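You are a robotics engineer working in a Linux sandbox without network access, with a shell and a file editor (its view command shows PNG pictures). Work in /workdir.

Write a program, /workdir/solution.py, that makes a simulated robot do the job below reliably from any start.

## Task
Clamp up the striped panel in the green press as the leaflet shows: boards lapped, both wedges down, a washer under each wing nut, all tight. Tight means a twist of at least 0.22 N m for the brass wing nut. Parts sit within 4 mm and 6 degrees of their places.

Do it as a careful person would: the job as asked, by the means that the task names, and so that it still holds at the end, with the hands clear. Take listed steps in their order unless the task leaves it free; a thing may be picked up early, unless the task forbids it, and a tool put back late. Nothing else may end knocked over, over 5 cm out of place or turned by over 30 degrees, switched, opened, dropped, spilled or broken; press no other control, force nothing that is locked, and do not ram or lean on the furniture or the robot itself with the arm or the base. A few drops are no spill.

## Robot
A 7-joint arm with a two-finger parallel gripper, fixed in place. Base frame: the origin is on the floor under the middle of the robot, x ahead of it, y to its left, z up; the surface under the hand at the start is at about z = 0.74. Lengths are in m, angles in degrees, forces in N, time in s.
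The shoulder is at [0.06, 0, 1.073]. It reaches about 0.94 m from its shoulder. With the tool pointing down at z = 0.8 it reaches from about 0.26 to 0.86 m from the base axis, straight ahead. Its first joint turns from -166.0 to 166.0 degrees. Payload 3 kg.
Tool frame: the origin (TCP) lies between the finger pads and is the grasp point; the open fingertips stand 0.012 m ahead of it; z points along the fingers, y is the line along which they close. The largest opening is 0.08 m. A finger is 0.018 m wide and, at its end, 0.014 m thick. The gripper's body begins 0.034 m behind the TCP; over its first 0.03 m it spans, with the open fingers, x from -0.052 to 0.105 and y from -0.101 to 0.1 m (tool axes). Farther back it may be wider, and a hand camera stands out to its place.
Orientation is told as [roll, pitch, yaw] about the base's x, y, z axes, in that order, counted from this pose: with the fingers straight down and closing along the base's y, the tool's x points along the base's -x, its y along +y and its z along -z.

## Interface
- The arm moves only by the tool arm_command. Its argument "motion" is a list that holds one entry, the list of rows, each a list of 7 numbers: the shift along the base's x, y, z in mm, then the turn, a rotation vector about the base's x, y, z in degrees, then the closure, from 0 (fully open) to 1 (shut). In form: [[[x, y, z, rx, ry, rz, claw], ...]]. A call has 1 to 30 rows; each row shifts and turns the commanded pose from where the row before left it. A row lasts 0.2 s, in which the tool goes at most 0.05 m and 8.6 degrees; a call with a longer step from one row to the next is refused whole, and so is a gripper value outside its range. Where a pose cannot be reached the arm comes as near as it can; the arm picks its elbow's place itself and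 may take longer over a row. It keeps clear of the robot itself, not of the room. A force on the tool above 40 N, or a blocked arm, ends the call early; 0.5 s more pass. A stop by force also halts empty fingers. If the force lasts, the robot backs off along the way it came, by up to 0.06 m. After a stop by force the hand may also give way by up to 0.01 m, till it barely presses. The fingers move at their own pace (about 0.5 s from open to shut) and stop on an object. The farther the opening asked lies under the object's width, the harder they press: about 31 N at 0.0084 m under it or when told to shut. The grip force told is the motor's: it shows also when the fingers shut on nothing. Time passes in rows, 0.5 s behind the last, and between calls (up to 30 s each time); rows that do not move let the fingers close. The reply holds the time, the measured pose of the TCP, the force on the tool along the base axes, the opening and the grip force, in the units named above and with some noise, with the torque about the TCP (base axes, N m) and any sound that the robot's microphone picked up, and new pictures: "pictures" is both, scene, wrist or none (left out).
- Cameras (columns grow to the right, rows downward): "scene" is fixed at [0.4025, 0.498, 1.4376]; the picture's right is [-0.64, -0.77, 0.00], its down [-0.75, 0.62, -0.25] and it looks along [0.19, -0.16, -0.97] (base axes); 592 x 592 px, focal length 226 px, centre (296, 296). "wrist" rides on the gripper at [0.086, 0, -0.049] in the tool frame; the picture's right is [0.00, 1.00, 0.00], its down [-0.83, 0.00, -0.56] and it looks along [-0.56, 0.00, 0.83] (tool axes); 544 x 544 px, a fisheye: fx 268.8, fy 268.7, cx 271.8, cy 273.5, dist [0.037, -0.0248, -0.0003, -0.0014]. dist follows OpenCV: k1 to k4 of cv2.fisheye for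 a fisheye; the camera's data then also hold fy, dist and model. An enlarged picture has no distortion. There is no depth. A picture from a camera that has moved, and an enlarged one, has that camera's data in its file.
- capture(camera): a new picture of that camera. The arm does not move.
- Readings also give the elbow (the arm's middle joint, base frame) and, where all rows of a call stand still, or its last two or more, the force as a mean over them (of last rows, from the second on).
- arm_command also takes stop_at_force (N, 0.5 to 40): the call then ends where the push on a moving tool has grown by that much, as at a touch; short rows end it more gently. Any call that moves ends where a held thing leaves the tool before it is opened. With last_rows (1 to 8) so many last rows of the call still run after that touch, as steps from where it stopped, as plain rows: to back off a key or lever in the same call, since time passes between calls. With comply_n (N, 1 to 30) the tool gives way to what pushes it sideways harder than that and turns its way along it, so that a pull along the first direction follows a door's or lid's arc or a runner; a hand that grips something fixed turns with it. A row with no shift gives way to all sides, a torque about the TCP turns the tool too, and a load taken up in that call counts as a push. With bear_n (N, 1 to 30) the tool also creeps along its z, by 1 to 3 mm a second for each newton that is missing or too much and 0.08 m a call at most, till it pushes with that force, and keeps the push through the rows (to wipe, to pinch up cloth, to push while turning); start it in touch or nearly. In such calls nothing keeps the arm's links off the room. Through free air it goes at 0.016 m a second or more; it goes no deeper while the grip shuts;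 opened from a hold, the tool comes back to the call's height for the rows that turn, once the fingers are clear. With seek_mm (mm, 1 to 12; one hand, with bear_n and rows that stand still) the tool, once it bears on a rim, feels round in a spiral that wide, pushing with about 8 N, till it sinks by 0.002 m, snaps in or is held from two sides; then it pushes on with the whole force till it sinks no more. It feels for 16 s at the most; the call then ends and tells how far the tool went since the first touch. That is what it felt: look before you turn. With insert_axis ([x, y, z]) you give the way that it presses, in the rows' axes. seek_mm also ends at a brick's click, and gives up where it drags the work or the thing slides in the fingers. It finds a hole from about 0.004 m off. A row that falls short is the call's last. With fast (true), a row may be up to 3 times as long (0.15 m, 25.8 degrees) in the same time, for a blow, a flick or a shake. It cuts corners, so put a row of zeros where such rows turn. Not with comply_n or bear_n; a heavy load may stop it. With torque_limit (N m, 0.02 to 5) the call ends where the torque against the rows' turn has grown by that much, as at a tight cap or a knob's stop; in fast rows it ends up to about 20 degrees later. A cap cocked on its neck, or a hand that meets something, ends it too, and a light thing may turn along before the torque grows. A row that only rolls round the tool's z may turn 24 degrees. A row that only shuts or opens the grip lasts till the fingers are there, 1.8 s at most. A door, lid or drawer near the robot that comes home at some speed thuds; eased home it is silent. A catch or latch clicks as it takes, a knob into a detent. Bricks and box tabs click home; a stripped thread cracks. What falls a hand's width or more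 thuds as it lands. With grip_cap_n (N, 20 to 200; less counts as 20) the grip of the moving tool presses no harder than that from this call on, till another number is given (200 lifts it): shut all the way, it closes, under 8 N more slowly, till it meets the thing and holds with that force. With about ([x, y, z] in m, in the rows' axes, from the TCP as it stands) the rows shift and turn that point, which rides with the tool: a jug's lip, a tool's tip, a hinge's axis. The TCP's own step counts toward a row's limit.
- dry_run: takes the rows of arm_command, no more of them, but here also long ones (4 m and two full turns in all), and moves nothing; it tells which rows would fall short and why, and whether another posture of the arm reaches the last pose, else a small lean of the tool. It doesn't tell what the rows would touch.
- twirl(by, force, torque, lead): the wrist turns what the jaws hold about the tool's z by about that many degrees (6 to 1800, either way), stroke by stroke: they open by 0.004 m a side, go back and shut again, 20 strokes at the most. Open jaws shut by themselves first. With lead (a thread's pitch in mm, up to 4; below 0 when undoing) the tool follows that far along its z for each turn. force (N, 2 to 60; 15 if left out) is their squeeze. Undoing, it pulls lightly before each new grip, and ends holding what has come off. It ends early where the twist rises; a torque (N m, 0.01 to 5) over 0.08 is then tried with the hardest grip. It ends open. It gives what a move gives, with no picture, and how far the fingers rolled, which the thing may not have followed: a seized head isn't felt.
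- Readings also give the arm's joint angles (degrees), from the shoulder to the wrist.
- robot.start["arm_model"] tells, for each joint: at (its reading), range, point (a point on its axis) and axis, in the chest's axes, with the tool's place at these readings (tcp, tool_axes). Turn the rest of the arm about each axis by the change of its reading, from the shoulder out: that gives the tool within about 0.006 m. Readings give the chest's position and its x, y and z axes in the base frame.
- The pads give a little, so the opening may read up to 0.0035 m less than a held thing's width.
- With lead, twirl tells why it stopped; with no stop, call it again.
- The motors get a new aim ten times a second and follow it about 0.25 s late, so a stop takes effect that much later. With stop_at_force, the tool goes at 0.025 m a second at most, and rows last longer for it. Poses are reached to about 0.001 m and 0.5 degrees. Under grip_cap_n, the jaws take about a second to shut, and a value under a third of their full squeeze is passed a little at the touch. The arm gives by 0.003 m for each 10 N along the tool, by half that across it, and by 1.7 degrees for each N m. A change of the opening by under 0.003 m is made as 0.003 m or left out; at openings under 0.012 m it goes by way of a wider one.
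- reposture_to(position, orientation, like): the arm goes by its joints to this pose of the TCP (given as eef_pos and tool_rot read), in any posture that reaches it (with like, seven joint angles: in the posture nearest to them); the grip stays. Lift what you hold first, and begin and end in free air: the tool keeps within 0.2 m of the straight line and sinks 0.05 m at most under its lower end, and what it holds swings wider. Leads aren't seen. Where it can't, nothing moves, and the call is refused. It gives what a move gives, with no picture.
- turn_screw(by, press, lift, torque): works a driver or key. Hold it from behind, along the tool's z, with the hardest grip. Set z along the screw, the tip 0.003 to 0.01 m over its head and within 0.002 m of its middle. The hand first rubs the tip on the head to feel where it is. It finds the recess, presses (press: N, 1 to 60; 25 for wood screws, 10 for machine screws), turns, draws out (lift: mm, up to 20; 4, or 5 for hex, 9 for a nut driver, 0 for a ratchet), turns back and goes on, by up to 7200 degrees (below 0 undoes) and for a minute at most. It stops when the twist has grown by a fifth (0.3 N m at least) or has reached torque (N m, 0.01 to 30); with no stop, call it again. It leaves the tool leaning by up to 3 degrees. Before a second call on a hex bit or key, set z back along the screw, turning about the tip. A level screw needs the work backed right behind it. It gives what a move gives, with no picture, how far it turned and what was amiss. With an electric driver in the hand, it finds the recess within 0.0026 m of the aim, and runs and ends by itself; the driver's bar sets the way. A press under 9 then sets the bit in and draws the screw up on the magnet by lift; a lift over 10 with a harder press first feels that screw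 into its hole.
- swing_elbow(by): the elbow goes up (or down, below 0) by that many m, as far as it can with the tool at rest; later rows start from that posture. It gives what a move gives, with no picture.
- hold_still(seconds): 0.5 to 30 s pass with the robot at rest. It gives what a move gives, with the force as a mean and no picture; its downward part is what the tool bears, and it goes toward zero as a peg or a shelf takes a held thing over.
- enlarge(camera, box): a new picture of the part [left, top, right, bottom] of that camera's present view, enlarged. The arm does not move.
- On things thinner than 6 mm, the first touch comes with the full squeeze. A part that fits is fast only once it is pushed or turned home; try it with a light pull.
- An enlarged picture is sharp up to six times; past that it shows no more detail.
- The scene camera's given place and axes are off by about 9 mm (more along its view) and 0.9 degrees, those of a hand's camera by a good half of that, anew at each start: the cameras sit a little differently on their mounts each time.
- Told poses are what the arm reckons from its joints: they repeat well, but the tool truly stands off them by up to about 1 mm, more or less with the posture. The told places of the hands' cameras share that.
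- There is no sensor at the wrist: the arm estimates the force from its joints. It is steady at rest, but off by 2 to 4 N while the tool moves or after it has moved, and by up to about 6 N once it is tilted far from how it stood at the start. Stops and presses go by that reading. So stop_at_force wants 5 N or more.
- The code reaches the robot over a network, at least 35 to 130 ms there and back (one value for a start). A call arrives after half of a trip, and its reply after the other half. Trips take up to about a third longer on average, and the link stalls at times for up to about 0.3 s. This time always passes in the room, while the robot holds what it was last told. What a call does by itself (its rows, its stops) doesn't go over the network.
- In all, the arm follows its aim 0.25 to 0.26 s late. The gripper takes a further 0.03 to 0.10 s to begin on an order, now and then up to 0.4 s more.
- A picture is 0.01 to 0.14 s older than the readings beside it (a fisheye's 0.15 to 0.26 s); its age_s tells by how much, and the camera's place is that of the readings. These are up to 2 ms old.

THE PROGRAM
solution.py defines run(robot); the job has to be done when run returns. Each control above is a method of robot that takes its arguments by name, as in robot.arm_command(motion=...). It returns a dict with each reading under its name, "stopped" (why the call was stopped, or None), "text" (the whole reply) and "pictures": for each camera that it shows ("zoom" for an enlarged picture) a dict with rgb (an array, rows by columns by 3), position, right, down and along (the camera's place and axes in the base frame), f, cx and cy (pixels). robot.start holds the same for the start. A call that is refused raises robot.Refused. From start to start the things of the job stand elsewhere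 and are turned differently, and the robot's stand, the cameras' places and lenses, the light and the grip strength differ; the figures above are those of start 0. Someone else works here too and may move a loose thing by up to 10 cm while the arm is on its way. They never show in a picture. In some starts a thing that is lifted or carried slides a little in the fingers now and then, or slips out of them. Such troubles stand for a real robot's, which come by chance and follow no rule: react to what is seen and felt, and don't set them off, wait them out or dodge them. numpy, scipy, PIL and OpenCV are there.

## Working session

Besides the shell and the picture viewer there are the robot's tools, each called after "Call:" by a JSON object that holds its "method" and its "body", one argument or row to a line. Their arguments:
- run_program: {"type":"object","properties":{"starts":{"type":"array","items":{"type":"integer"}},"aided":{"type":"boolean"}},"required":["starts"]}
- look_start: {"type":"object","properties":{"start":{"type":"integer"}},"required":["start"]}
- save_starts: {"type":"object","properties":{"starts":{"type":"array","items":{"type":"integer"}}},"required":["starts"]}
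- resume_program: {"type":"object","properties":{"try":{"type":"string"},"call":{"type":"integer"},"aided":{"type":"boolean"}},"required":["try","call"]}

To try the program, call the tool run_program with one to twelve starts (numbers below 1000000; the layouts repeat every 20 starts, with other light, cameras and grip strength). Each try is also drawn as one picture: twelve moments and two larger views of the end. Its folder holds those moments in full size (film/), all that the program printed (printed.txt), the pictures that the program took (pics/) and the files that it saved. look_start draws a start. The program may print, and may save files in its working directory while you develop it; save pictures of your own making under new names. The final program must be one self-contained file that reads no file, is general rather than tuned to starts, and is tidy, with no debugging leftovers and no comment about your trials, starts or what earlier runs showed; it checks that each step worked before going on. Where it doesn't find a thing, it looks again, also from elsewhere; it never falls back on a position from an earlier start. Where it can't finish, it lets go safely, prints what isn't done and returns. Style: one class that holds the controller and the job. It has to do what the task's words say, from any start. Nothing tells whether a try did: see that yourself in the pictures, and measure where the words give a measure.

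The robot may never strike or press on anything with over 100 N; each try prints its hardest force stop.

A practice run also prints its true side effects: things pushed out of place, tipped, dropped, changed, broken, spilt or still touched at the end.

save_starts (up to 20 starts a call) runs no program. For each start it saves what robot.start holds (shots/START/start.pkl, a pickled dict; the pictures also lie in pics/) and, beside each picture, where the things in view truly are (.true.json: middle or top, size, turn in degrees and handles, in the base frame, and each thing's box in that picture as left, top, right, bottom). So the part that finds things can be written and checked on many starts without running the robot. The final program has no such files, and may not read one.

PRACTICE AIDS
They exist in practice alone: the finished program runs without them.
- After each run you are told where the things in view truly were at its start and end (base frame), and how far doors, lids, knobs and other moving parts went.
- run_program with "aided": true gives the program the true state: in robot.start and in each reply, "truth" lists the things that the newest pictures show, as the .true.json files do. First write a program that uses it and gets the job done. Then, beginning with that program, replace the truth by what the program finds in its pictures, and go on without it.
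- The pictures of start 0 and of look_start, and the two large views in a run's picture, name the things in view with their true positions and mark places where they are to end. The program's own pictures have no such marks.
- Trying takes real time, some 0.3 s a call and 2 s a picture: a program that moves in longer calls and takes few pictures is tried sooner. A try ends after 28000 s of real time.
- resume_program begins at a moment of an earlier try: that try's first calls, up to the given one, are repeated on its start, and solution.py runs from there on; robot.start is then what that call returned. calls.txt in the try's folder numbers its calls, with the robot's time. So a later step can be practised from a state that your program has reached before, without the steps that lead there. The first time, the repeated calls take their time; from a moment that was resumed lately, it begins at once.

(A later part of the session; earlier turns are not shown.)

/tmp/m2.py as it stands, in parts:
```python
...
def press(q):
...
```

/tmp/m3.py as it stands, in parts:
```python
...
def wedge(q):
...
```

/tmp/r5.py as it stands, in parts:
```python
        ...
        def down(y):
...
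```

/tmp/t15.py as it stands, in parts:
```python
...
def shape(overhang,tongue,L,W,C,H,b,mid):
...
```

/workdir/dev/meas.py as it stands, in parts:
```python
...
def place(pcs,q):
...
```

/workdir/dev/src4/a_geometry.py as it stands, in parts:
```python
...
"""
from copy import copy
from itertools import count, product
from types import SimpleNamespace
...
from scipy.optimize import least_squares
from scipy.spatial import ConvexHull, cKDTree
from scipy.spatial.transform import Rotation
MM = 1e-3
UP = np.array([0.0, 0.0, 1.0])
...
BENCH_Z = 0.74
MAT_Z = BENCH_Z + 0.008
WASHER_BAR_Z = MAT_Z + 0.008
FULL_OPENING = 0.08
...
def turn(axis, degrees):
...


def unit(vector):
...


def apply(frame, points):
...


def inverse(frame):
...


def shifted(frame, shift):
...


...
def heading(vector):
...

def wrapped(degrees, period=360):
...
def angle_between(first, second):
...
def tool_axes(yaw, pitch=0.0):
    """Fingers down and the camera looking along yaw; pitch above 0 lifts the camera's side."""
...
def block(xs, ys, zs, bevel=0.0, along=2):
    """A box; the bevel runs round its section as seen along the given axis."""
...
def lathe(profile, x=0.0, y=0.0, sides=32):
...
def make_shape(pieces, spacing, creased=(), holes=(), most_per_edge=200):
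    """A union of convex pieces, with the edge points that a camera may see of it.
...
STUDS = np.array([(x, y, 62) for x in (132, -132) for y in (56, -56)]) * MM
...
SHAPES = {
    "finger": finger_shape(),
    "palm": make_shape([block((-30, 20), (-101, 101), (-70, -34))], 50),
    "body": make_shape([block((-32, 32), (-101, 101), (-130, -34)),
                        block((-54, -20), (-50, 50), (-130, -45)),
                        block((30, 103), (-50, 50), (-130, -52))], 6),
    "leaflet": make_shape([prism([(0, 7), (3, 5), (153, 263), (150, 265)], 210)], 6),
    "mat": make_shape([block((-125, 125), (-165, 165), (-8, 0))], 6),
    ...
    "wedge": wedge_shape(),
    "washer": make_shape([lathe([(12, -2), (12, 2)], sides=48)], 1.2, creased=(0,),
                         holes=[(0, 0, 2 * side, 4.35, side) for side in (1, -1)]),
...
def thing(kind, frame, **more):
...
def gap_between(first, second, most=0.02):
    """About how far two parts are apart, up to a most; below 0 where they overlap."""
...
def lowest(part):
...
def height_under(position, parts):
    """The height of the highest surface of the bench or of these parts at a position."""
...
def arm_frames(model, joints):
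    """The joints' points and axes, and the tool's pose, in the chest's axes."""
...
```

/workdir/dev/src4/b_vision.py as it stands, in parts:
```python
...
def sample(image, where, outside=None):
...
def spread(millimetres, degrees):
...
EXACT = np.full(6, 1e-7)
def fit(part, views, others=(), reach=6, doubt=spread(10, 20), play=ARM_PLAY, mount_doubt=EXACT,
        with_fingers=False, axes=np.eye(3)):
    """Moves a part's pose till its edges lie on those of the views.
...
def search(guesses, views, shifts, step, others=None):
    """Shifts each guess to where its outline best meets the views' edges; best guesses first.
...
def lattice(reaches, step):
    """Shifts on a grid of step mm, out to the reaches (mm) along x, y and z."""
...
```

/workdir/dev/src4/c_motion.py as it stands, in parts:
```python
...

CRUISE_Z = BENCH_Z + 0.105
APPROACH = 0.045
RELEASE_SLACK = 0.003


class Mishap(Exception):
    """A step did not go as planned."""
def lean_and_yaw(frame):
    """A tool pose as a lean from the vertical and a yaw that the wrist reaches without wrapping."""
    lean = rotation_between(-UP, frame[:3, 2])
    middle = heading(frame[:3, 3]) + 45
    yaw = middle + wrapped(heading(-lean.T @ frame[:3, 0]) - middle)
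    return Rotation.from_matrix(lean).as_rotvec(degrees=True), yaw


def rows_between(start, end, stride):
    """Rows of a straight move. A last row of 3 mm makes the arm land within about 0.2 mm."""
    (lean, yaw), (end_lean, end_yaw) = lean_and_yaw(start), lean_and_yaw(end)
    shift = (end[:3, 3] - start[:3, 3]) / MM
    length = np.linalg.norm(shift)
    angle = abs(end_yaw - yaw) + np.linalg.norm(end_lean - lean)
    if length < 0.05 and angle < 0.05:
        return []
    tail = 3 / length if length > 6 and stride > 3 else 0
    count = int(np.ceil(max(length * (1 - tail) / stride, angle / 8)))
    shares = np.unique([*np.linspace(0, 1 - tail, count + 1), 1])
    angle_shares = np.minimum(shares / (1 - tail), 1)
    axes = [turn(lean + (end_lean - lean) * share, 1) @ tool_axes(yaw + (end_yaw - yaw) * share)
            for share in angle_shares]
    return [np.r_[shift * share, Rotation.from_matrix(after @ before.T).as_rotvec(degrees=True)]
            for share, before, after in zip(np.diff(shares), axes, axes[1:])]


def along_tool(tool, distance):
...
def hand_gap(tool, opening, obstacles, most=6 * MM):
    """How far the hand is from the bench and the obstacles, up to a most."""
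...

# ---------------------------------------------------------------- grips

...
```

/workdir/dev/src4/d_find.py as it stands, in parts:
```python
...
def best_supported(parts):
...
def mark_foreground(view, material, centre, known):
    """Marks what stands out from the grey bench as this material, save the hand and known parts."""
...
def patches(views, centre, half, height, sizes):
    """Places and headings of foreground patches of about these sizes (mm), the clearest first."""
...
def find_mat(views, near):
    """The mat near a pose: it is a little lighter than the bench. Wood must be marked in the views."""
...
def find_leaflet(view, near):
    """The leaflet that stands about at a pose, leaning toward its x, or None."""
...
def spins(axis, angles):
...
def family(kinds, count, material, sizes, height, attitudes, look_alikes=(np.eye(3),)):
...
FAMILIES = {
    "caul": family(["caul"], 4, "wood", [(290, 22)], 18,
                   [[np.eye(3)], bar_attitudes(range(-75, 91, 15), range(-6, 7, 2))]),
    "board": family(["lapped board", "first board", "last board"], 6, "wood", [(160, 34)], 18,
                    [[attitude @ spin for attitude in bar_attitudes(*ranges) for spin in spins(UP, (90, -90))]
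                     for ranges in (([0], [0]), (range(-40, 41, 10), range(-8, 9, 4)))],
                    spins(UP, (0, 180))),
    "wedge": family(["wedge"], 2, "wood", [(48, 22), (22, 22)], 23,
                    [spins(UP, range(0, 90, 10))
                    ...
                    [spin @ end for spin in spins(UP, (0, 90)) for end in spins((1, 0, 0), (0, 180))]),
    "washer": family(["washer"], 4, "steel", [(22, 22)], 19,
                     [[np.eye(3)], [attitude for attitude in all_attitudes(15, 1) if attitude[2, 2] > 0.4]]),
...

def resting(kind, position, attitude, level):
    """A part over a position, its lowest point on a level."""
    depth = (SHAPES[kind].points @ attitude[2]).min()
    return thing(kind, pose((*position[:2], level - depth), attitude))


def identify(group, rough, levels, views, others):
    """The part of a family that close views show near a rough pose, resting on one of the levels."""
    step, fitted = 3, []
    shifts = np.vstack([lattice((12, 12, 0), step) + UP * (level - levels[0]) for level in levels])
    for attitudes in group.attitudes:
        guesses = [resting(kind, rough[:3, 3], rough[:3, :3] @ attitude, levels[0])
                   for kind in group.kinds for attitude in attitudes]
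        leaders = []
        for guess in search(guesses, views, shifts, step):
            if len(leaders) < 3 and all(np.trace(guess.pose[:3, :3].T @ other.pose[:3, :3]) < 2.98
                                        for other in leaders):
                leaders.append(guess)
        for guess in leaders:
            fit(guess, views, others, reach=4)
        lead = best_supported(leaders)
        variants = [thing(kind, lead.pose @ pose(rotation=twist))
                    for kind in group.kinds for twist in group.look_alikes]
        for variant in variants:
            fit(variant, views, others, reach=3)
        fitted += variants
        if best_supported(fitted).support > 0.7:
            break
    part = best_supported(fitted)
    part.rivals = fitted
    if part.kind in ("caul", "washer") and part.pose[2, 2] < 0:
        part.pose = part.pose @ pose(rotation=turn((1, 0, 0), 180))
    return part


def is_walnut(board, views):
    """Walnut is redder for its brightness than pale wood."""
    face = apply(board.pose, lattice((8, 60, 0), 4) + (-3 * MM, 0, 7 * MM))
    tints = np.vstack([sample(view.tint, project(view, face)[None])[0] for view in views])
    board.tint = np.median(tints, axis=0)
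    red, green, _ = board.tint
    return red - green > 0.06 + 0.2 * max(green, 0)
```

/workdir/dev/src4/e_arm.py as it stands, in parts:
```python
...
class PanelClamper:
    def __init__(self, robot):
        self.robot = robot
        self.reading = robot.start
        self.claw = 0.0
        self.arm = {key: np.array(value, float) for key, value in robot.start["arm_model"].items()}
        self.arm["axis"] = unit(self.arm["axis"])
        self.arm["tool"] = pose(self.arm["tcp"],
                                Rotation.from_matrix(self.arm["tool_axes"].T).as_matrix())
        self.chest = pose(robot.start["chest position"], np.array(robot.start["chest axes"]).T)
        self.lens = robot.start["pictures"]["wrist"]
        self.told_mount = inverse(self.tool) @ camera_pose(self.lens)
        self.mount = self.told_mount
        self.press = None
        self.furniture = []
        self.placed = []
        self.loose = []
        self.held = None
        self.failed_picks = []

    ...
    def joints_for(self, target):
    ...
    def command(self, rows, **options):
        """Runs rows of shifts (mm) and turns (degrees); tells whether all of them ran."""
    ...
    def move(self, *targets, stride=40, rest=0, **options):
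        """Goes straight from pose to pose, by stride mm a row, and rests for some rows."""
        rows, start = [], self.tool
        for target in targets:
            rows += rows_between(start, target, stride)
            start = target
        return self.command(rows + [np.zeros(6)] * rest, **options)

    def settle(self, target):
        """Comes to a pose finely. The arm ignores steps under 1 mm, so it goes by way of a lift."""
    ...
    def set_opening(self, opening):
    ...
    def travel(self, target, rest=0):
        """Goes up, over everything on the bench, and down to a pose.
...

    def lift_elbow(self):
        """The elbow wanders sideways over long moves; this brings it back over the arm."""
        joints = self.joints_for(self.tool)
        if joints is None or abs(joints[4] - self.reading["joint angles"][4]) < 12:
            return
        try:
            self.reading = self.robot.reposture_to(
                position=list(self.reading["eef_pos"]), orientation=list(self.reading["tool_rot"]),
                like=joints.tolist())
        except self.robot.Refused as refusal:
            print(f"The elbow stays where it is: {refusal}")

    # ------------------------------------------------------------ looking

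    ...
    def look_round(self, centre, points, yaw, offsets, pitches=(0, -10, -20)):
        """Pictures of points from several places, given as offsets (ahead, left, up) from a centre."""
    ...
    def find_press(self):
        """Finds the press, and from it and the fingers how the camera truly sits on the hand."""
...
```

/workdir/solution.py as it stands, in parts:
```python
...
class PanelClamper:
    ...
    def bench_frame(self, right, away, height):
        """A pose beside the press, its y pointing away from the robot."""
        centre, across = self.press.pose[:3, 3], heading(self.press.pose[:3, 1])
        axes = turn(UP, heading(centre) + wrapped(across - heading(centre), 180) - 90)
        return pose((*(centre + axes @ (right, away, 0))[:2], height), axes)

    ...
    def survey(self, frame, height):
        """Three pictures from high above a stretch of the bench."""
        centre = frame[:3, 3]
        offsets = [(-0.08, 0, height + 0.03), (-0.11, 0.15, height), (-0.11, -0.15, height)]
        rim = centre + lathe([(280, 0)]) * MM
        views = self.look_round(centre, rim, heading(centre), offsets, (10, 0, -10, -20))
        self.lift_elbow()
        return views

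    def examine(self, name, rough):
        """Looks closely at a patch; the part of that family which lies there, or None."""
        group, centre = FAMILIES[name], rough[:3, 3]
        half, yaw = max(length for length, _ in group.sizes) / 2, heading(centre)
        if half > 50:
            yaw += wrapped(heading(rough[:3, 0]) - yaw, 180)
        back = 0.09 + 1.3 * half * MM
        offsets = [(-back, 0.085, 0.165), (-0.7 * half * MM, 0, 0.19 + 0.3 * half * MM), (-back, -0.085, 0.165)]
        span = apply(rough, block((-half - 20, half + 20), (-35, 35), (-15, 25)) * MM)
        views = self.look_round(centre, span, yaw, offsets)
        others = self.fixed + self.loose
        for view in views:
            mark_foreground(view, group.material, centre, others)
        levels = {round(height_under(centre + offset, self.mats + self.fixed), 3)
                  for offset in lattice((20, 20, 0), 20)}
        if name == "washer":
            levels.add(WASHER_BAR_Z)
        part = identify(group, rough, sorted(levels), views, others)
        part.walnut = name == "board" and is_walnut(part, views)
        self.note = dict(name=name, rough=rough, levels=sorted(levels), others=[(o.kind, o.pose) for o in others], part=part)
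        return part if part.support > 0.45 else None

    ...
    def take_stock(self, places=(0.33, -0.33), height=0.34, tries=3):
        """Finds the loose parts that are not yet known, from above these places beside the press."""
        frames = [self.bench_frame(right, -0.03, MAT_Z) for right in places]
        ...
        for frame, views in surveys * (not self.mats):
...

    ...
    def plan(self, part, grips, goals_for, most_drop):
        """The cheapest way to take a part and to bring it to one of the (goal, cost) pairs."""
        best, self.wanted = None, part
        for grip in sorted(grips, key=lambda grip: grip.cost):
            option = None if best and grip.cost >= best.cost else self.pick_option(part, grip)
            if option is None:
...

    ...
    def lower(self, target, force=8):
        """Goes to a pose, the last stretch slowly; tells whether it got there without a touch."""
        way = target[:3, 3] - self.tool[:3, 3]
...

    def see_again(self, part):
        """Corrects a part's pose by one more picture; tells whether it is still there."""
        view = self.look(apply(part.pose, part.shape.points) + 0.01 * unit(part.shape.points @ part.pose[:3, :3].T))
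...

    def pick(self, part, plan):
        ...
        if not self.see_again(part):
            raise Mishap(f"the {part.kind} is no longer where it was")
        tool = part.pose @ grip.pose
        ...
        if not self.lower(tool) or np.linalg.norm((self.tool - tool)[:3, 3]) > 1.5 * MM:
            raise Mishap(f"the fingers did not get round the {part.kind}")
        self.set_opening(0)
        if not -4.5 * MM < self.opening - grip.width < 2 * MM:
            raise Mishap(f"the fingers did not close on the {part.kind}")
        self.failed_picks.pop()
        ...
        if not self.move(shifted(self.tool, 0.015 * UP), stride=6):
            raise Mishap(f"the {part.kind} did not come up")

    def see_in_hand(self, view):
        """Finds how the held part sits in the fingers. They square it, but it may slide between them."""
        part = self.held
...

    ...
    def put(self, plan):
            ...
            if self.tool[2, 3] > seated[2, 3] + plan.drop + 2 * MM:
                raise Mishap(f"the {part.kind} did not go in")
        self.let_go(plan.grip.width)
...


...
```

```bash
cd /workdir && python3 - <<'E'
import re
def sub(f,a,b,n=1):
    s=open(f).read(); assert s.count(a)>=1,(f,a); open(f,'w').write(s.replace(a,b) if n==0 else s.replace(a,b,n))
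A='src/a_geometry.py'; C='src/c_motion.py'; D='src/d_find.py'; E='src/e_arm.py'
sub(A,'lathe([(12, -2), (12, 2)], sides=48)','lathe([(12.1, -2), (12.1, 2)], sides=48)')
sub(A,'from scipy.spatial import ConvexHull, cKDTree','from scipy.spatial import ConvexHull')
sub(A,'''    "leaflet": make''','''    "wrist": make_shape([lathe([(40, -62), (70, -25), (70, 25), (40, 62)], sides=10)], 12),
    "washer bars": make_shape([lathe([(24, -8), (24, -2)], sides=8)], 6),
    "leaflet": make''')
sub(C,'CRUISE_Z = BENCH_Z + 0.105','CRUISE_Z = BENCH_Z + 0.11')
sub(C,'RELEASE_SLACK = 0.003','RELEASE_SLACK = 0.003\nSTILL = np.zeros(6)')
sub(C,'''    """A tool pose as a lean from the vertical and a yaw that the wrist reaches without wrapping."""''','''    """A tool pose as a lean from the vertical, then a yaw that the wrist reaches without wrapping."""''')
sub(C,'return Rotation.from_matrix(lean).as_rotvec(degrees=True), yaw','return turn(UP, -yaw) @ Rotation.from_matrix(lean).as_rotvec(degrees=True), yaw')
sub(C,'''    axes = [turn(lean + (end_lean - lean) * share, 1) @ tool_axes(yaw + (end_yaw - yaw) * share)
''','''    axes = [turn(UP, yaw + (end_yaw - yaw) * share) @ turn(lean + (end_lean - lean) * share, 1)
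''')
s=open(C).read(); s=s[:s.index('# ---------------------------------------------------------------- grips')]
s+='''# ---------------------------------------------------------------- grips and places

NUT_GRIP = 10.5 * MM
NUT_FLATS = 22.5


def grips(centre, width, yaws, pitches=(0,), shifts=(0,), backs=(0,), sides=(0,), cost=0.0, exact=True):
    """Tool poses in a part's axes (mm). Only an exact grip will do to put the part into the press.

    Shifts go along the part, the first being the best; backs and sides move the pads off the centre.
    """
    return [SimpleNamespace(
        pose=pose((centre + shift * tool_axes(yaw)[:, 0]) * MM, tool_axes(yaw, pitch))
        @ pose((side * MM, 0, -back * MM)), width=width * MM, exact=exact, pitch=pitch,
        cost=cost + abs(pitch) / 30 + abs(shift - shifts[0]) / 25 + (back + abs(side)) / 3)
        for yaw, pitch, shift, back, side in product(yaws, pitches, shifts, backs, sides)]


def board_grips(middle, width):
    centre, yaws = (middle, 0, 14.2), (90, -90)
    return (grips(centre, width, yaws, shifts=(8, -6, 25, 40))
            + grips(centre, width, yaws, (0, -15), (0, -25, 25, -45, 45, -65, 65), exact=False))


GRIPS = {
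    "caul": grips((0, 0, 12), 22, (0, 180), shifts=(42, 30, 55, 70), backs=(0, 2))
    + grips((0, 0, 12), 22, (0, 180), [20], shifts=(30, 25, 20, 15, 10), backs=(0, 2), cost=0.5)
    + grips((0, 0, 10), 22, (0, 180), shifts=(0, *range(-130, 131, 20)), backs=(0, 3), exact=False),
    "first board": board_grips(-3.1, 29.8),
    "lapped board": board_grips(-3.1, 29.8),
    "last board": board_grips(0, 36),
    "wedge": [grip for width, yaws in ((25.2, (90, -90)), (22, (0, 180))) for grip in
              grips((0, 0, 19), width, yaws, (0, -15, 15), backs=(0, 4, 8))
              + grips((0, 0, 12), width, yaws, range(-55, 56, 5), backs=(0, 4, 8), exact=False)],
    "washer": grips((0, 0, 10.8), 24, range(0, 360, 15)),
    "nut": grips(UP * NUT_GRIP / MM, 19.1, (-NUT_FLATS, 180 - NUT_FLATS), backs=(0, 2))
    + grips(UP * NUT_GRIP / MM, 19.1, (NUT_FLATS, 180 + NUT_FLATS), backs=(0, 2), cost=0.3)
    + grips((0, 0, 4), 19.1, (0, 180), range(-45, 46, 15), backs=(3, 6), cost=1, exact=False)
    + grips((0, 0, 10), 40.2, (90, -90), range(-165, 166, 3), backs=(6, 9), sides=(0, -6, 6), exact=False),
}


def order(kind, x, y, z, turns=(0, 180), most_drop=20, walnut=False):
    """A place in the press (mm), the ways that a part may be turned there and how far it may slide in."""
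    return SimpleNamespace(kind=kind, walnut=walnut, most_drop=most_drop * MM,
                           seats=[pose(np.array([x, y, z]) * MM, turn(UP, angle)) for angle in turns])


PANEL = [("first board", True), ("lapped board", False), ("lapped board", True),
         ("lapped board", False), ("lapped board", True), ("last board", False)]
'''
open(C,'w').write(s)

sub(D,'    part.rivals = fitted\n','')
sub(D,'''    board.tint = np.median(tints, axis=0)
    red, green, _ = board.tint
''','''    red, green, _ = np.median(tints, axis=0)
''')
open(D,'a').write('''

def board_by_its_end(board, walnut, views, end_view, others):
    """Tells from a close view of its end which board of this wood it is, and which way round it lies."""
    variants = [thing(kind, board.pose @ pose(rotation=spin), walnut=walnut)
                for kind in ("lapped board", "first board" if walnut else "last board")
                for spin in spins(UP, (0, 180))]
    for variant in variants:
        fit(variant, [*views, end_view], others, reach=3)
        end = thing(variant.kind, variant.pose)
        fit(end, [end_view], others, reach=1, doubt=spread(0.3, 0.1))
        variant.merit = 2 * variant.support + end.support
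    return max(variants, key=lambda variant: variant.merit)


def family_of(kind):
    return next(name for name, group in FAMILIES.items() if kind in group.kinds)
''')
sub(E,'        self.held = None\n','        self.wanted = None\n        self.held = None\n')
sub(E,'[np.zeros(6)]','[STILL]',0)
sub(E,'''    def lift_elbow(self):
        """The elbow wanders sideways over long moves; this brings it back over the arm."""
        joints = self.joints_for(self.tool)
        if joints is None or abs(joints[4] - self.reading["joint angles"][4]) < 12:
            return
        try:
            self.reading = self.robot.reposture_to(
                position=list(self.reading["eef_pos"]), orientation=list(self.reading["tool_rot"]),
                like=joints.tolist())
''','''    def lift_elbow(self):
        """The elbow wanders sideways over long moves; this brings it back over the arm."""
        high = pose((*self.tool[:2, 3], max(self.tool[2, 3], CRUISE_Z + 0.06)),
                    tool_axes(lean_and_yaw(self.tool)[1]))
        joints = self.joints_for(self.tool)
        if joints is None or abs(joints[4] - self.reading["joint angles"][4]) < 12:
            return
        self.travel(high)
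        try:
            self.reading = self.robot.reposture_to(
                position=list(self.reading["eef_pos"]), orientation=list(self.reading["tool_rot"]),
                like=joints.tolist())
''')
open(E,'a').write('''
    def shift_press(self, seen):
        """Moves the press, and what is in it, along the bench to where it was seen."""
        change = inverse(self.press.pose) @ seen.pose
        self.press.pose = self.press.pose @ pose(change[:3, 3] * (1, 1, 0), turn(UP, heading(change[:3, 0])))
        for part in self.placed:
            part.pose = self.press.pose @ part.seat

    def follow_press(self, view, others=(), reach=2.5, doubt=spread((1, 1, 0.25), (0.02, 0.02, 0.15))):
        """Corrects the press's place by a view, which also makes up for the arm's error in this posture."""
        seen = thing("press", self.press.pose)
        fit(seen, [view], [*self.placed, *others], reach=reach, doubt=doubt, play=EXACT)
        if seen.support > 0.3:
            self.shift_press(seen)
        return seen.support > 0.3

    def find_press_again(self):
        centre = self.press.pose[:3, 3]
        frame = apply(self.press.pose, block((-230, 230), (-170, 170), (0, 60)) * MM)
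        view, = self.look_round(centre, frame, heading(self.bench_frame(0, 0, 0)[:3, 1]), [(-0.12, 0, 0.32)])
        wide = dict(reach=6, doubt=spread((8, 8, 0.25), (0.02, 0.02, 2)))
        if not self.follow_press(view, **wide):
            guesses = [thing("press", self.press.pose @ pose(rotation=spin))
                       for spin in spins(UP, range(-30, 31, 2))]
            self.shift_press(search(guesses, [view], lattice((110, 110, 0), 5), 5, others=())[0])
            self.follow_press(view, **wide)
''')
E
cat > src/f_stock.py <<'E'

    # ------------------------------------------------------------ taking stock

    @property
    def fixed(self):
        return [self.press, *self.placed]

    @property
    def mats(self):
        return [part for part in self.furniture if part.kind == "mat"]

    def bench_frame(self, right, away, height):
        """A pose beside the press, its y pointing away from the robot."""
        centre, across = self.press.pose[:3, 3], heading(self.press.pose[:3, 1])
        axes = turn(UP, heading(centre) + wrapped(across - heading(centre), 180) - 90)
        return pose((*(centre + axes @ (right, away, 0))[:2], height), axes)

    def locate_leaflet(self):
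        near = self.bench_frame(0, 0.2, BENCH_Z) @ pose(rotation=turn(UP, 90))
        span = apply(near, block((-70, 150), (-330, 330), (0, 260)) * MM)
        view, = self.look_round(near[:3, 3], span, heading(near[:3, 0]), [(-0.3, 0, 0.44)], (-10, -20))
        self.furniture += filter(None, [find_leaflet(view, near)])

    def survey(self, frame, height):
        """Three pictures from high above a stretch of the bench."""
        centre = frame[:3, 3]
        offsets = [(-0.08, 0, height + 0.03), (-0.11, 0.15, height), (-0.11, -0.15, height)]
        rim = centre + lathe([(280, 0)]) * MM
        views = self.look_round(centre, rim, heading(centre), offsets, (10, 0, -10, -20))
        self.lift_elbow()
        return views

    def examine(self, name, rough):
        """Looks closely at a patch; the part of that family which lies there, or None."""
        group, centre = FAMILIES[name], rough[:3, 3]
        half, yaw = max(length for length, _ in group.sizes) / 2, heading(centre)
        if half > 50:
            yaw += wrapped(heading(rough[:3, 0]) - yaw, 180)
        back = 0.09 + 1.3 * half * MM
        offsets = [(-back, 0.085, 0.165), (-0.7 * half * MM, 0, 0.19 + 0.3 * half * MM), (-back, -0.085, 0.165)]
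        span = apply(rough, block((-half - 20, half + 20), (-35, 35), (-15, 25)) * MM)
        views = self.look_round(centre, span, yaw, offsets)
        others = self.fixed + self.loose
        for view in views:
            mark_foreground(view, group.material, centre, others)
        levels = {round(height_under(centre + offset, self.mats + self.fixed), 3)
                  for offset in lattice((20, 20, 0), 20)}
        if name == "washer":
            levels.add(WASHER_BAR_Z)
        part = identify(group, rough, sorted(levels), views, others)
        part.walnut = False
        if name == "board" and part.support > 0.4:
            near = min(apply(part.pose, [(0, -0.077, 0), (0, 0.077, 0)]),
                       key=lambda end: np.linalg.norm(end - self.tool[:3, 3]))
            end_view = self.look(near + lattice((15, 15, 0), 15))
            part = board_by_its_end(part, is_walnut(part, views), views, end_view, others)
        return part if part.support > 0.42 else None

    def missing(self, name):
        group = FAMILIES[name]
        return group.count - sum(part.kind in group.kinds for part in self.loose + self.placed)

    def take_stock(self, places=(0.33, -0.33), height=0.34, tries=5):
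        """Finds the loose parts that are not yet known, from above these places beside the press."""
        frames = [self.bench_frame(right, -0.03, MAT_Z) for right in places]
        surveys = [(frame, self.survey(frame, height)) for frame in frames]
        leaflets = [part for part in self.furniture if part.kind == "leaflet"]
        for frame, views in surveys * (not self.mats):
            for view in views:
                mark_foreground(view, "wood", frame[:3, 3], self.fixed)
            self.furniture.append(find_mat(views, frame))
        for name, group in FAMILIES.items():
            found = []
            for frame, views in surveys * (self.missing(name) > 0):
                for view in views:
                    mark_foreground(view, group.material, frame[:3, 3], self.fixed + self.loose + leaflets)
                found += patches(views, frame[:3, 3], 0.3, BENCH_Z + group.height * MM, group.sizes)
            misses = 0
            for patch in sorted(found, key=lambda patch: 2.5 * self.off_the_mats(patch) - patch.score):
                taken = any(np.linalg.norm((part.pose - patch.pose)[:2, 3]) < 0.02 for part in self.loose)
                if self.missing(name) > 0 and misses < tries and not taken:
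                    part = self.examine(name, patch.pose)
                    self.loose += filter(None, [part])
                    misses += part is None

    def off_the_mats(self, patch):
        corner = SHAPES["mat"].points.max(0)
        return min(np.linalg.norm(np.maximum(np.abs(inverse(mat.pose) @ patch.pose)[:2, 3] - corner[:2], 0))
                   for mat in self.mats)

    def parts_for(self, place):
        """The loose parts that would fit a place. Where none is known, looks again, also from elsewhere."""
        name = family_of(place.kind)
        for round_number, (places, height) in enumerate([*SEARCH_ROUNDS, (None, None)]):
            parts = [part for part in self.loose if (part.kind, part.walnut) == (place.kind, place.walnut)]
            if parts or places is None:
                return parts
            if round_number or self.missing(name) <= 0:
                self.loose = [part for part in self.loose if family_of(part.kind) != name]
            self.take_stock(places, height, tries=8)

    def find_again(self, part):
        """Looks for a part where it was last known; if it has gone, takes stock."""
        name = family_of(part.kind)
        along = part.pose[:3, np.ptp(part.shape.points, axis=0).argmax()]
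        level = height_under(part.pose[:3, 3], self.mats + self.fixed)
        found = self.examine(name, pose((*part.pose[:2, 3], level + 0.01), turn(UP, heading(along))))
        if found:
            self.loose.append(found)
        else:
            self.take_stock()
E
cat > src/g_handle.py <<'E'

    # ------------------------------------------------------------ planning

    def obstacles(self, without=None):
        return [part for part in self.furniture + self.fixed + self.loose if part is not without]

    def reaches(self, tool):
        """Whether the arm comes to a pose and to one before it, with reach to spare and its wrist clear."""
        outward = 5 * MM * unit(np.r_[tool[:2, 3] - self.chest[:2, 3], 0])
        for back in (APPROACH, 0):
            joints = self.joints_for(shifted(along_tool(tool, -back), outward))
            if joints is None:
                return False
        wrist = thing("wrist", pose(apply(self.chest, arm_frames(self.arm, joints)[0][5])))
        return lowest(wrist) > BENCH_Z + 0.015 and all(gap_between(wrist, other) > 0.01
                                                      for other in self.obstacles())

    def pick_option(self, part, grip):
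        """The slack of each finger and the risk of taking a part by a grip, or None."""
        tool = part.pose @ grip.pose
        lean = angle_between(tool[:3, 2], -UP)
        if lean > 60:
            return None
        obstacles = self.obstacles(without=part)
        gaps = {}
        for slack in (5 * MM, 3.2 * MM, 2 * MM):
            gaps[slack] = min(slack, hand_gap(tool, grip.width + 2 * slack, obstacles + [part]))
            if gaps[slack] > 0.7 * slack:
                break
        slack = max(gaps, key=lambda slack: round(gaps[slack], 4))
        if gaps[slack] < 0.5 * MM:
            return None
        gap = min(gaps[slack], hand_gap(tool, grip.width, obstacles),
                  hand_gap(along_tool(tool, -0.012), grip.width + 2 * slack, obstacles))
        if gap < 0.5 * MM or not self.reaches(tool):
            return None
        shunned = sum(np.abs(tool - failed).max() < 0.02 for failed in self.failed_picks)
        return slack, lean / 30 + max(0.0, 3 - gap / MM) + 3 * shunned

    def release_height(self, part, tool, width, most):
        """How far over a pose the hand must let go of a part to touch nothing, or None."""
        obstacles = self.obstacles(without=part)

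        def clear(rise):
            return all(hand_gap(shifted(tool, UP * rise), width + extra, obstacles, 1.2 * MM) >= 1.2 * MM
                       for extra in (2 * RELEASE_SLACK, 0))

        rises = np.arange(0, most + 0.1 * MM, 0.5 * MM)
        first = 0 if clear(0) else bisect_left(rises, True, key=clear) if clear(most) else None
        if first is None or first == len(rises) or not self.reaches(shifted(tool, UP * rises[first])):
            return None
        return rises[first]

    def landing(self, part, grip, goals, most_drop, budget=np.inf, known=None):
        """The cheapest of some (goal, cost) pairs to bring a gripped part to, or None."""
        best, known = None, {} if known is None else known
        for goal, cost in sorted(goals, key=lambda pair: pair[1])[:16]:
            if cost >= budget:
                break
            tool = goal @ grip.pose
            key = tuple(tool.round(4).ravel())
            if key not in known:
                known[key] = self.release_height(part, tool, grip.width, most_drop)
            if known[key] is not None and cost + known[key] / (5 * MM) < budget:
                budget = cost + known[key] / (5 * MM)
                best = SimpleNamespace(part=part, grip=grip, goal=goal, drop=known[key], cost=budget)
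        return best

    def plan(self, part, grips, goals_for, most_drop):
        """The cheapest way to take a part and to bring it to one of the goals for that grip, or None."""
        best, least, known = None, np.inf, {}
        for grip in sorted(grips, key=lambda grip: grip.cost):
            goals = goals_for(grip) if angle_between((part.pose @ grip.pose)[:3, 2], -UP) < 60 else []
            if not goals or grip.cost + min(cost for _, cost in goals) >= least:
                continue
            option = self.pick_option(part, grip)
            if option:
                slack, risk = option
                plan = self.landing(part, grip, goals, most_drop, least - grip.cost - risk, known)
                if plan:
                    plan.slack, plan.risk, plan.cost = slack, risk, plan.cost + grip.cost + risk
                    best, least = plan, plan.cost
        return best

    def plan_for_press(self, part, place):
        """Brings a part to its place with the camera looking ahead, or with a nut, ready for a half turn."""
        goals = [self.press.pose @ seat for seat in place.seats]
        facing = heading(self.bench_frame(0, 0, 0)[:3, 1])
        if part.kind == "nut":
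            facing = heading(goals[0][:3, 3]) + STROKE_END + 180

        def goals_for(grip):
            return [(goal, abs(wrapped(heading(-(goal @ grip.pose)[:3, 0]) - facing)) / 120) for goal in goals]

        return self.plan(part, [grip for grip in GRIPS[part.kind] if grip.exact], goals_for, place.most_drop)

    def room_on(self, mat, part):
        """A function that tells how far points on a mat are from its edges and from other things."""
        step, corner = 4 * MM, SHAPES["mat"].points.max(0)[:2]

        def cells(points):
            return ((apply(inverse(mat.pose), points)[..., :2] + corner) / step + 1).astype(np.int32)

        free = np.pad(np.ones((2 * corner[::-1] / step).astype(int), np.uint8), 1)
        for other in self.obstacles(without=part):
            if other.kind != "mat":
                cv2.fillConvexPoly(free, cv2.convexHull(cells(apply(other.pose, other.shape.points))), 0)
        room = cv2.distanceTransform(free, cv2.DIST_L2, 3) * step
        return lambda points: sample(room, cells(points), 0)

    def goals_aside(self, part):
        """A function that gives (goal, cost) pairs on the mats for a grip.

        The part is stood upright, or so nearly that it rights itself; failing that it is only moved.
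        """
        rooms = [(apply(mat.pose, lattice((105, 150, 0), 15)), heading(mat.pose[:3, 0]), self.room_on(mat, part))
                 for mat in self.mats]
        outline = part.shape.skin[::1 + len(part.shape.skin) // 60]

        def best_spots(attitude, tool_yaw, cost):
            for spots, mat_yaw, room in rooms:
                turned = turn(UP, mat_yaw + tool_yaw) @ attitude
                gaps = room(spots[:, None] + outline @ turned.T).min(1)
                costs = (np.maximum(0.06 - gaps, 0) / 0.02 + np.abs(np.hypot(*spots.T[:2]) - 0.55) / 0.1
                         + np.linalg.norm(spots - part.pose[:3, 3], axis=1) / 0.3 + 99 * (gaps < 0.008))
                spot = spots[costs.argmin()]
                twist = abs(wrapped(mat_yaw + tool_yaw - heading(spot) - 30)) / 180
                if costs.min() < 99:
                    yield resting(part.kind, spot, turned, MAT_Z).pose, cost + costs.min() + twist

        def goals_for(grip):
            options = [(pitch, abs(grip.pitch - pitch) / 3) for pitch in
                       {np.clip(grip.pitch, -38 + ease, 55 - ease) for ease in (0, 3, 6)}
                       if abs(grip.pitch - pitch) <= RIGHTS_ITSELF.get(part.kind, 0)]
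            attitudes = [(tool_axes(0, pitch) @ grip.pose[:3, :3].T, cost) for pitch, cost in options]
            if not attitudes:
                tool_yaw = lean_and_yaw(part.pose @ grip.pose)[1]
                attitudes = [(turn(UP, -tool_yaw) @ part.pose[:3, :3], 30)]
            return [goal for attitude, cost in attitudes for tool_yaw in range(0, 360, 90)
                    for goal in best_spots(attitude, tool_yaw, cost)]

        return goals_for

    # ------------------------------------------------------------ handling

    def lower(self, target, force=8):
        """Goes to a pose, the last stretch slowly; tells whether it got there without a touch."""
        way = target[:3, 3] - self.tool[:3, 3]
        near = shifted(target, -unit(way) * min(np.linalg.norm(way), 0.012))
        rows = rows_between(self.tool, near, 4.5) + rows_between(near, target, 2.5)
        return self.command(rows, stop_at_force=force)

    def look_at(self, part, margin=0.01):
        """A picture of a part, or of as much of it as is near the camera."""
        points = apply(inverse(self.tool) @ part.pose, part.shape.skin)
        points = points[points[:, 0] > min(-0.03, points[:, 0].max() - 0.06)]
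        return self.look(apply(self.tool, points + margin * unit(points - points.mean(0))))

    def see_again(self, part):
        """Corrects a part's pose by one more picture; tells whether it is still there."""
        fit(part, [self.look_at(part)], self.obstacles(without=part), reach=2.5,
            doubt=spread((1.5, 1.5, 0.4), (0.5, 0.5, 1.5)))
        return part.support > 0.35

    def pick(self, plan):
        part, grip = plan.part, plan.grip
        self.set_opening(grip.width + 2 * plan.slack)
        self.travel(along_tool(part.pose @ grip.pose, -APPROACH), rest=2)
        self.loose.remove(part)
        self.wanted = part
        if not self.see_again(part):
            raise Mishap(f"the {part.kind} is no longer where it was")
        tool = part.pose @ grip.pose
        self.failed_picks.append(tool)
        self.move(along_tool(tool, -0.028), stride=15)
        if not self.lower(tool) or np.linalg.norm((self.tool - tool)[:3, 3]) > 2 * MM:
            raise Mishap(f"the fingers did not get round the {part.kind}")
        self.set_opening(0)
        if not -4.5 * MM < self.opening - grip.width < 2 * MM:
            raise Mishap(f"the fingers did not close on the {part.kind}")
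        self.failed_picks.pop()
        part.taken_as = shifted(inverse(grip.pose), (inverse(self.tool) @ tool)[:3, 3] * (1, 0, 1))
        part.grip, part.in_hand, self.held = grip, part.taken_as, part
        if not self.move(shifted(self.tool, 0.015 * UP), stride=6):
            raise Mishap(f"the {part.kind} did not come up")

    def see_in_hand(self):
        """Finds how the held part sits in the fingers. They square it, but it may slide between them."""
        part = self.held
        part.pose = self.tool @ part.taken_as
        view = self.look_at(part, 0.014)
        axes = view.tool[:3, :3]
        kept = thing(part.kind, view.tool @ part.taken_as)
        fit(kept, [view], reach=2.5, doubt=spread((2, 0.3, 0.35), (0.3, 1.5, 0.3)), play=EXACT, axes=axes)
        guesses = [thing(part.kind, view.tool @ pose(rotation=spin) @ part.taken_as)
                   for spin in spins((0, 1, 0), range(-24, 25, 3))]
        slid = search(guesses, [view], lattice((12, 0, 9), 1.5) @ axes.T, 1.5, others=())[:3]
        for guess in slid:
            fit(guess, [view], reach=2.5, doubt=spread((4, 0.3, 4), (0.3, 5, 0.3)), play=EXACT, axes=axes)
        if best_supported(slid).support > kept.support + 0.12:
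            kept = best_supported(slid)
            part.taken_as = inverse(view.tool) @ kept.pose
        if kept.support < 0.3:
            raise Mishap(f"the {part.kind} does not sit well in the fingers")
        part.pose, part.support, part.in_hand = kept.pose, kept.support, inverse(view.tool) @ kept.pose

    def let_go(self):
        width, self.held = self.held.grip.width, None
        self.set_opening(width + 2 * RELEASE_SLACK)
        self.move(along_tool(self.tool, -APPROACH), stride=12, rest=2)

    def lay_aside(self, plan):
        """Sets the held part down on a mat, and sees how it has come to lie."""
        part = self.held
        self.travel(shifted(plan.goal, UP * 0.04) @ plan.grip.pose, rest=2)
        with suppress(Mishap):
            self.see_in_hand()
        target = plan.goal @ inverse(part.in_hand)
        drop = self.release_height(part, target, part.grip.width, 4 * MM)
        self.lower(shifted(plan.goal, UP * plan.drop) @ plan.grip.pose if drop is None
                   else shifted(target, UP * drop))
        self.let_go()
        part.pose, self.wanted = plan.goal, None
        self.find_again(part)

    def fetch(self, place):
        """Takes a part for a place. One that can't be taken as the place needs it is laid aside first."""
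        for _ in range(4):
            self.lift_elbow()
            parts = self.parts_for(place)
            if not parts:
                raise Mishap(f"no {place.kind} was found")
            parts = [part for part in parts if height_under(part.pose[:3, 3], self.fixed) > MAT_Z] or parts
            plans = []
            for part in parts:
                if all(plan.risk > 0.8 for plan in plans):
                    plans += filter(None, [self.plan_for_press(part, place)])
            direct = bool(plans)
            for part in parts:
                if not plans:
                    plans += filter(None, [self.plan(part, GRIPS[part.kind], self.goals_aside(part), 3 * MM)])
            if not plans:
                self.wanted = parts[0]
                self.loose.remove(parts[0])
                raise Mishap(f"there is no way to take the {place.kind}")
            plan = min(plans, key=lambda plan: plan.cost)
            self.pick(plan)
            if direct:
                return inverse(self.press.pose) @ plan.goal
            self.lay_aside(plan)
        raise Mishap(f"the {place.kind} does not come to lie as it is needed")

    def free_hand(self):
        """After a mishap: sets down what is still held, opens the fingers and draws back."""
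        self.command([STILL] * 2)
        part = self.held
        if part:
            part.pose = self.tool @ part.in_hand
        if part and self.opening > 2.5 * MM:
            self.move(shifted(self.tool, 0.02 * UP), stride=6)
            plan = self.landing(part, part.grip, self.goals_aside(part)(part.grip), 0.02)
            if plan is None:
                raise Mishap(f"there is no room to set the {part.kind} down")
            self.lay_aside(plan)
        else:
            self.held = None
            if self.claw == 1 and self.opening > 2.5 * MM:
                self.set_opening(self.opening + 0.008)
            self.move(along_tool(self.tool, -APPROACH), stride=12)

    def recover(self):
        self.free_hand()
        self.set_opening(FULL_OPENING)
        self.find_press_again()
        part, self.wanted = self.wanted, None
        if part:
            self.find_again(part)

    def install(self, place, put):
        """Fetches a part and puts it in its place, trying anew after a mishap."""
        for attempt in range(ATTEMPTS):
            try:
                if attempt:
                    self.recover()
                return put(self.fetch(place), place.most_drop)
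            except Mishap as mishap:
                print(f"A try with the {place.kind} failed: {mishap}.")
        raise Mishap(f"the {place.kind} could not be put in its place")

    # ------------------------------------------------------------ putting parts in

    def hand_at(self, x, y, z):
        """The tool's pose at a point of the press (mm), the fingers closing along the press."""
        return pose(apply(self.press.pose, np.array([x, y, z]) * MM),
                    tool_axes(heading(self.bench_frame(0, 0, 0)[:3, 1])))

    def hover(self, seat):
        """Holds the part just over its seat; returns the tool's pose that would put it there."""
        part, rise = self.held, 0.0
        while min(gap_between(thing(part.kind, self.press.pose @ shifted(seat, UP * rise)), other)
                  for other in self.fixed) < 3 * MM:
            rise += MM
        self.travel(self.press.pose @ shifted(seat, UP * (rise + 0.022)) @ inverse(part.in_hand), rest=2)
        for look in range(4):
            self.see_in_hand()
            view = self.look(apply(self.tool, block((-30, 75), (-60, 60), (5, 50)) * MM))
            if not self.follow_press(view, [part]):
                raise Mishap("the press is no longer where it was")
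            seated = self.press.pose @ seat @ inverse(part.in_hand)
            if look and np.linalg.norm((self.tool - seated)[:2, 3]) < 1.5 * MM:
                break
            self.move(shifted(seated, UP * (rise + 0.006)), stride=10, rest=2)
        self.move(shifted(seated, UP * rise), stride=10, rest=1)
        self.settle(shifted(seated, UP * rise))
        return seated

    def insert(self, seat, most_drop, force=8, short=2 * MM):
        """Lowers the held part toward its seat, as far as the hand has room."""
        part = self.held
        for _ in range(3):
            seated = self.hover(seat)
            drop = self.release_height(part, seated, part.grip.width, most_drop + 2 * MM)
            if drop is None:
                raise Mishap(f"the {part.kind} has slid too far in the fingers")
            self.lower(shifted(seated, UP * drop), force)
            if self.tool[2, 3] < seated[2, 3] + drop + short:
                return
            self.move(shifted(self.tool, 0.01 * UP), stride=5)
        raise Mishap(f"the {part.kind} did not go in")

    def see_placed(self, part, seat):
        """Finds a part that was let go near its seat; tells whether it sits there."""
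        part.pose = self.press.pose @ seat
        view = self.look(apply(self.tool, block((-60, 90), (-80, 80), (45, 80)) * MM))
        self.follow_press(view, [part])
        part.pose = self.press.pose @ seat
        fit(part, [view], self.fixed, reach=3, doubt=spread((2, 2, 0.7), 1), play=EXACT)
        return part.support > 0.5 and sits_at(part, self.press.pose @ seat)

    def count_in(self, part):
        part.seat, self.wanted = inverse(self.press.pose) @ part.pose, None
        self.placed.append(part)
        return part

    def put(self, seat, most_drop):
        part = self.held
        self.insert(seat, most_drop)
        self.let_go()
        if not self.see_placed(part, seat):
            part.pose, self.wanted = self.press.pose @ seat, None
            self.find_again(part)
            seen = [other for other in self.loose if other.kind == part.kind and sits_at(other, part.pose)]
            if not seen:
                raise Mishap(f"the {part.kind} does not sit in its place")
            part = seen[0]
            self.loose.remove(part)
        return self.count_in(part)
E
cat > src/h_job.py <<'E'

    # ------------------------------------------------------------ the panel and the wedges

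    def lay_cauls(self, height):
        for y in (56, -56):
            self.install(order("caul", 0, y, height), self.put)

    def close_panel(self):
        """Pushes the boards that are in the press together, against the fence."""
        boards = [part for part in self.placed if family_of(part.kind) == "board"]
        places = FIRST_BOARD_X + BOARD_PITCH * np.arange(len(boards))
        free = boards[-1].seat[0, 3] / MM + 38
        self.set_opening(0)
        self.travel(self.hand_at(free, 0, 55))
        self.lower(self.hand_at(free, 0, 30.5))
        self.move(self.hand_at(places[-1] + 29.5, 0, 30.5), stride=1.2, rest=2, stop_at_force=10)
        self.move(self.hand_at(free, 0, 30.5), self.hand_at(free, 0, 60), self.hand_at(places[-1], -10, 85),
                  stride=10, rest=2)
        for board, x in zip(boards, places):
            board.seat = pose((x * MM, *board.seat[1:3, 3]))
        self.placed.remove(boards[-1])
        closed = self.see_placed(boards[-1], boards[-1].seat)
        self.count_in(boards[-1])
        return closed

    def lay_panel(self):
        x = FIRST_BOARD_X
        for kind, walnut in PANEL:
            if kind == "last board":
                if not any(self.close_panel() for _ in range(2)):
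                    raise Mishap("the boards did not close up")
                x = self.placed[-1].seat[0, 3] / MM + BOARD_PITCH
            board = self.install(order(kind, x + BOARD_GAP, 0, 23.3, (0,), 8, walnut), self.put)
            x = max(board.seat[0, 3] / MM, x + BOARD_GAP / 2) + BOARD_PITCH

    def put_wedge(self, seat, most_drop):
        part = self.held
        self.insert(seat, most_drop, force=20, short=15 * MM)
        seat = shifted(seat, UP * ((self.tool @ part.in_hand)[2, 3] - (self.press.pose @ seat)[2, 3]))
        self.let_go()
        part.pose = self.press.pose @ seat
        return self.count_in(part)

    def press_wedge(self, wedge):
        """Presses a wedge down with the shut fingers; tells whether it is down."""
        x, y, z = wedge.seat[:3, 3] / MM
        self.set_opening(0)
        self.travel(self.hand_at(x, y, z + 48))
        for past in (5, 8, 10, 11):
            self.move(self.hand_at(x, y, WEDGE_DOWN - past), stride=1.5, rest=2)
            proud = apply(inverse(self.press.pose), self.tool[:3, 3])[2] / MM - WEDGE_DOWN
            self.move(shifted(self.tool, (past + proud + 4) * MM * UP), stride=10, rest=1)
            if proud < 1:
                break
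        wedge.seat[2, 3] = (26.5 + max(proud, 0)) * MM
        wedge.pose = self.press.pose @ wedge.seat
        return abs(proud) < 3

    def set_wedges(self):
        wedges = []
        for y in (22, -22):
            wedges.append(self.install(order("wedge", 97.4, y, 30, most_drop=8), self.put_wedge))
            self.press_wedge(wedges[-1])
        if not all([self.press_wedge(wedge) for wedge in wedges]):
            raise Mishap("a wedge does not go down")

    # ------------------------------------------------------------ the washers and the nuts

    def lay_washers(self):
        for x, y, _ in STUDS / MM:
            self.install(order("washer", x, y, 48.4, range(0, 360, 15), 8), self.put)

    def hand_on(self, nut, yaw, rise=0.0):
        return pose(nut.pose[:3, 3] + UP * (NUT_GRIP + rise), tool_axes(yaw))

    def stroke_left(self):
        """How far the wrist may still turn clockwise in this stroke."""
        return lean_and_yaw(self.tool)[1] - heading(self.tool[:3, 3]) - STROKE_END

    def roll(self, degrees, stride=22.5, **options):
        """Turns the hand about the vertical, clockwise if below 0."""
        count = int(np.ceil(abs(degrees) / stride))
        return self.command([(0, 0, 0, 0, 0, degrees / count) for _ in range(count)], **options)

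    def grip_nut(self, nut):
        """Shuts the fingers on the flats of a nut's hub, wound back for a stroke."""
        least = heading(nut.pose[:3, 3]) + STROKE_END + 45
        yaw = least + (heading(nut.pose[:3, 0]) - NUT_FLATS - least) % 180
        if np.linalg.norm((self.tool - nut.pose)[:2, 3]) > 0.01:
            self.set_opening(0.03)
            self.travel(self.hand_on(nut, yaw, 0.03), rest=2)
            self.see_nut(nut)
            yaw += wrapped(heading(nut.pose[:3, 0]) - NUT_FLATS - yaw, 180)
            self.move(self.hand_on(nut, yaw, 0.025))
            self.lower(self.hand_on(nut, yaw, 3 * MM))
        else:
            self.roll(yaw - lean_and_yaw(self.tool)[1])
        self.move(self.hand_on(nut, yaw))
        self.set_opening(0)
        if not 0.014 < self.opening < 0.021:
            raise Mishap("the fingers did not close on a nut's hub")

    def release_nut(self, nut, opening=0.05):
        yaw = lean_and_yaw(self.tool)[1]
        nut.pose = pose(nut.pose[:3, 3], turn(UP, yaw + NUT_FLATS))
        nut.seat = inverse(self.press.pose) @ nut.pose
        self.set_opening(opening)
        self.move(self.hand_on(nut, yaw, 3 * MM), rest=2)

    def see_nut(self, nut):
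        """Finds a nut on its stud; returns the gap between it and its washer."""
        view = self.look(nut.pose[:3, 3] + block((-22, 22), (-22, 22), (-18, 18)) * MM)
        under = min((part for part in self.placed if part.kind == "washer"),
                    key=lambda part: np.linalg.norm((part.pose - nut.pose)[:3, 3]))
        others = [part for part in self.fixed if part is not nut]
        guesses = [thing("nut", nut.pose @ pose(rotation=spin)) for spin in spins(UP, range(-60, 61, 5))]
        seen = search(guesses, [view], lattice((1, 1, 2), 1), 1, others)[:3]
        for guess in seen:
            fit(guess, [view], others, reach=2, doubt=spread((0.5, 0.5, 2), (0.1, 0.1, 5)), play=EXACT)
        seen = best_supported(seen)
        washer = thing("washer", pose((*seen.pose[:2, 3], under.pose[2, 3])))
        fit(washer, [view], [seen], reach=1.5, doubt=spread((0.25, 0.25, 1), 0.1), play=EXACT)
        nut.support = seen.support
        if seen.support < 0.35:
            raise Mishap("a nut does not stand on its stud")
        gap = (seen.pose - washer.pose)[2, 3] - 7.5 * MM
        nut.pose = pose((*nut.pose[:2, 3], under.pose[2, 3] + 7.5 * MM + gap), turn(UP, heading(seen.pose[:3, 0])))
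        nut.seat = inverse(self.press.pose) @ nut.pose
        return gap

    def put_nut(self, seat, most_drop):
        """Starts the held nut on its stud and runs it down till it nearly meets its washer."""
        nut = self.held
        self.insert(shifted(seat, -1.5 * MM * UP), most_drop, short=3.5 * MM)
        nut.pose, self.held, gap = self.press.pose @ seat, None, 7 * MM
        for _ in range(24):
            degrees = min(self.stroke_left(), (gap - NUT_GAP) / THREAD_PITCH * 360)
            self.roll(-degrees, torque_limit=0.5)
            nut.pose = shifted(nut.pose, -UP * THREAD_PITCH * degrees / 360)
            self.release_nut(nut)
            gap = self.see_nut(nut)
            if gap < NUT_GAP + 0.2 * MM:
                return self.count_in(nut)
            self.grip_nut(nut)
            if gap > 6.3 * MM:
                self.move(shifted(self.tool, -1.5 * MM * UP))
        raise Mishap("a nut does not run down its stud")

    def twist(self, torque):
        """Turns the gripped nut till it resists with a torque; tells whether it did within the stroke."""
        for _ in range(30):
            felt = self.reading["ft_torque"][2]
            if felt > torque:
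                self.command([STILL])
                if self.reading["ft_torque"][2] > torque - 0.05:
                    return True
            if self.stroke_left() < 2:
                break
            self.roll(-self.stroke_left(), stride=4, torque_limit=max(0.15, torque + 0.05 - felt))
        return False

    def tighten(self, nut, torque):
        self.move(shifted(self.tool, 0.03 * UP), stride=12)
        self.lift_elbow()
        for _ in range(8):
            self.grip_nut(nut)
            tight = self.twist(torque)
            self.release_nut(nut, 0.03 if tight else 0.05)
            gap = self.see_nut(nut)
            if tight and gap < 1.5 * MM:
                return
            self.set_opening(0.05)
        raise Mishap("a nut does not come tight")

    def screw_nuts(self):
        nuts = [self.install(order("nut", x, y, 63.1, range(0, 360, 15), 0), self.put_nut)
                for x, y, _ in STUDS / MM]
        for torque in NUT_TORQUES:
            for nut in nuts:
                self.tighten(nut, torque)

    # ------------------------------------------------------------ the job

    def get_ready(self):
        self.find_press()
        self.locate_leaflet()
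        self.take_stock()
        self.furniture += [thing("washer bars", pose((*part.pose[:2, 3], WASHER_BAR_Z))) for part in self.loose
                           if part.kind == "washer" and lowest(part) > MAT_Z + 4 * MM]

    def stand_clear(self):
        with suppress(Mishap, self.robot.Refused):
            self.free_hand()
        if self.press:
            with suppress(Mishap, self.robot.Refused):
                self.travel(self.hand_at(0, 0, 250))

    def steps(self):
        return [("finding the press and the parts", self.get_ready),
                ("the lower cauls", lambda: self.lay_cauls(8.3)),
                ("the boards", self.lay_panel),
                ("the wedges", self.set_wedges),
                ("the upper cauls", lambda: self.lay_cauls(38.3)),
                ("the washers", self.lay_washers),
                ("the wing nuts", self.screw_nuts)]

    def work(self):
        steps = self.steps()
        try:
            while steps:
                steps[0][1]()
                steps.pop(0)
            print("The panel is clamped up.")
        except (Mishap, self.robot.Refused) as trouble:
            print(f"Stopped because {trouble}. Not done: {', '.join(name for name, _ in steps)}.")
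        self.stand_clear()
E
cat > src/z_run.py <<'E'


def run(robot):
    PanelClamper(robot).work()
E
cat >> src/c_motion.py <<'E'
FIRST_BOARD_X, BOARD_PITCH, BOARD_GAP = -83.2, 30, 0.7
WEDGE_DOWN = 64.7
THREAD_PITCH = 1.25 * MM
NUT_GAP = 0.4 * MM
NUT_TORQUES = (0.25, 0.45)
STROKE_END = -45
RIGHTS_ITSELF = {"nut": 39, "wedge": 8}
SEARCH_ROUNDS = [((0.33, -0.33), 0.34), ((0.4, 0, -0.4), 0.28), ((0.5, 0.2, -0.2, -0.5), 0.24)]
ATTEMPTS = 6


def sits_at(part, goal):
    """Whether a part lies level and in line within 3 mm of a goal."""
    off = inverse(goal) @ part.pose
    in_line = part.kind == "washer" or abs(wrapped(heading(off[:3, 0]), 180)) < 4
    return np.linalg.norm(off[:3, 3]) < 3 * MM and angle_between(off[:3, 2], UP) < 4 and in_line
E
python3 - <<'E'
f='/workdir/src/a_geometry.py'; s=open(f).read()
s=s.replace('from copy import copy\n','from bisect import bisect_left\nfrom contextlib import suppress\nfrom copy import copy\n'); open(f,'w').write(s)
f='/workdir/src/d_find.py'; s=open(f).read()
a=s.index('    "wedge": family('); b=s.index('    "washer": family('); c=s.index('}\n\n\ndef resting')
s=s[:a]+s[b:c]+s[a:b]+s[c:]; open(f,'w').write(s)
E
python3 --version
```

```text
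Python 3.13.15
```

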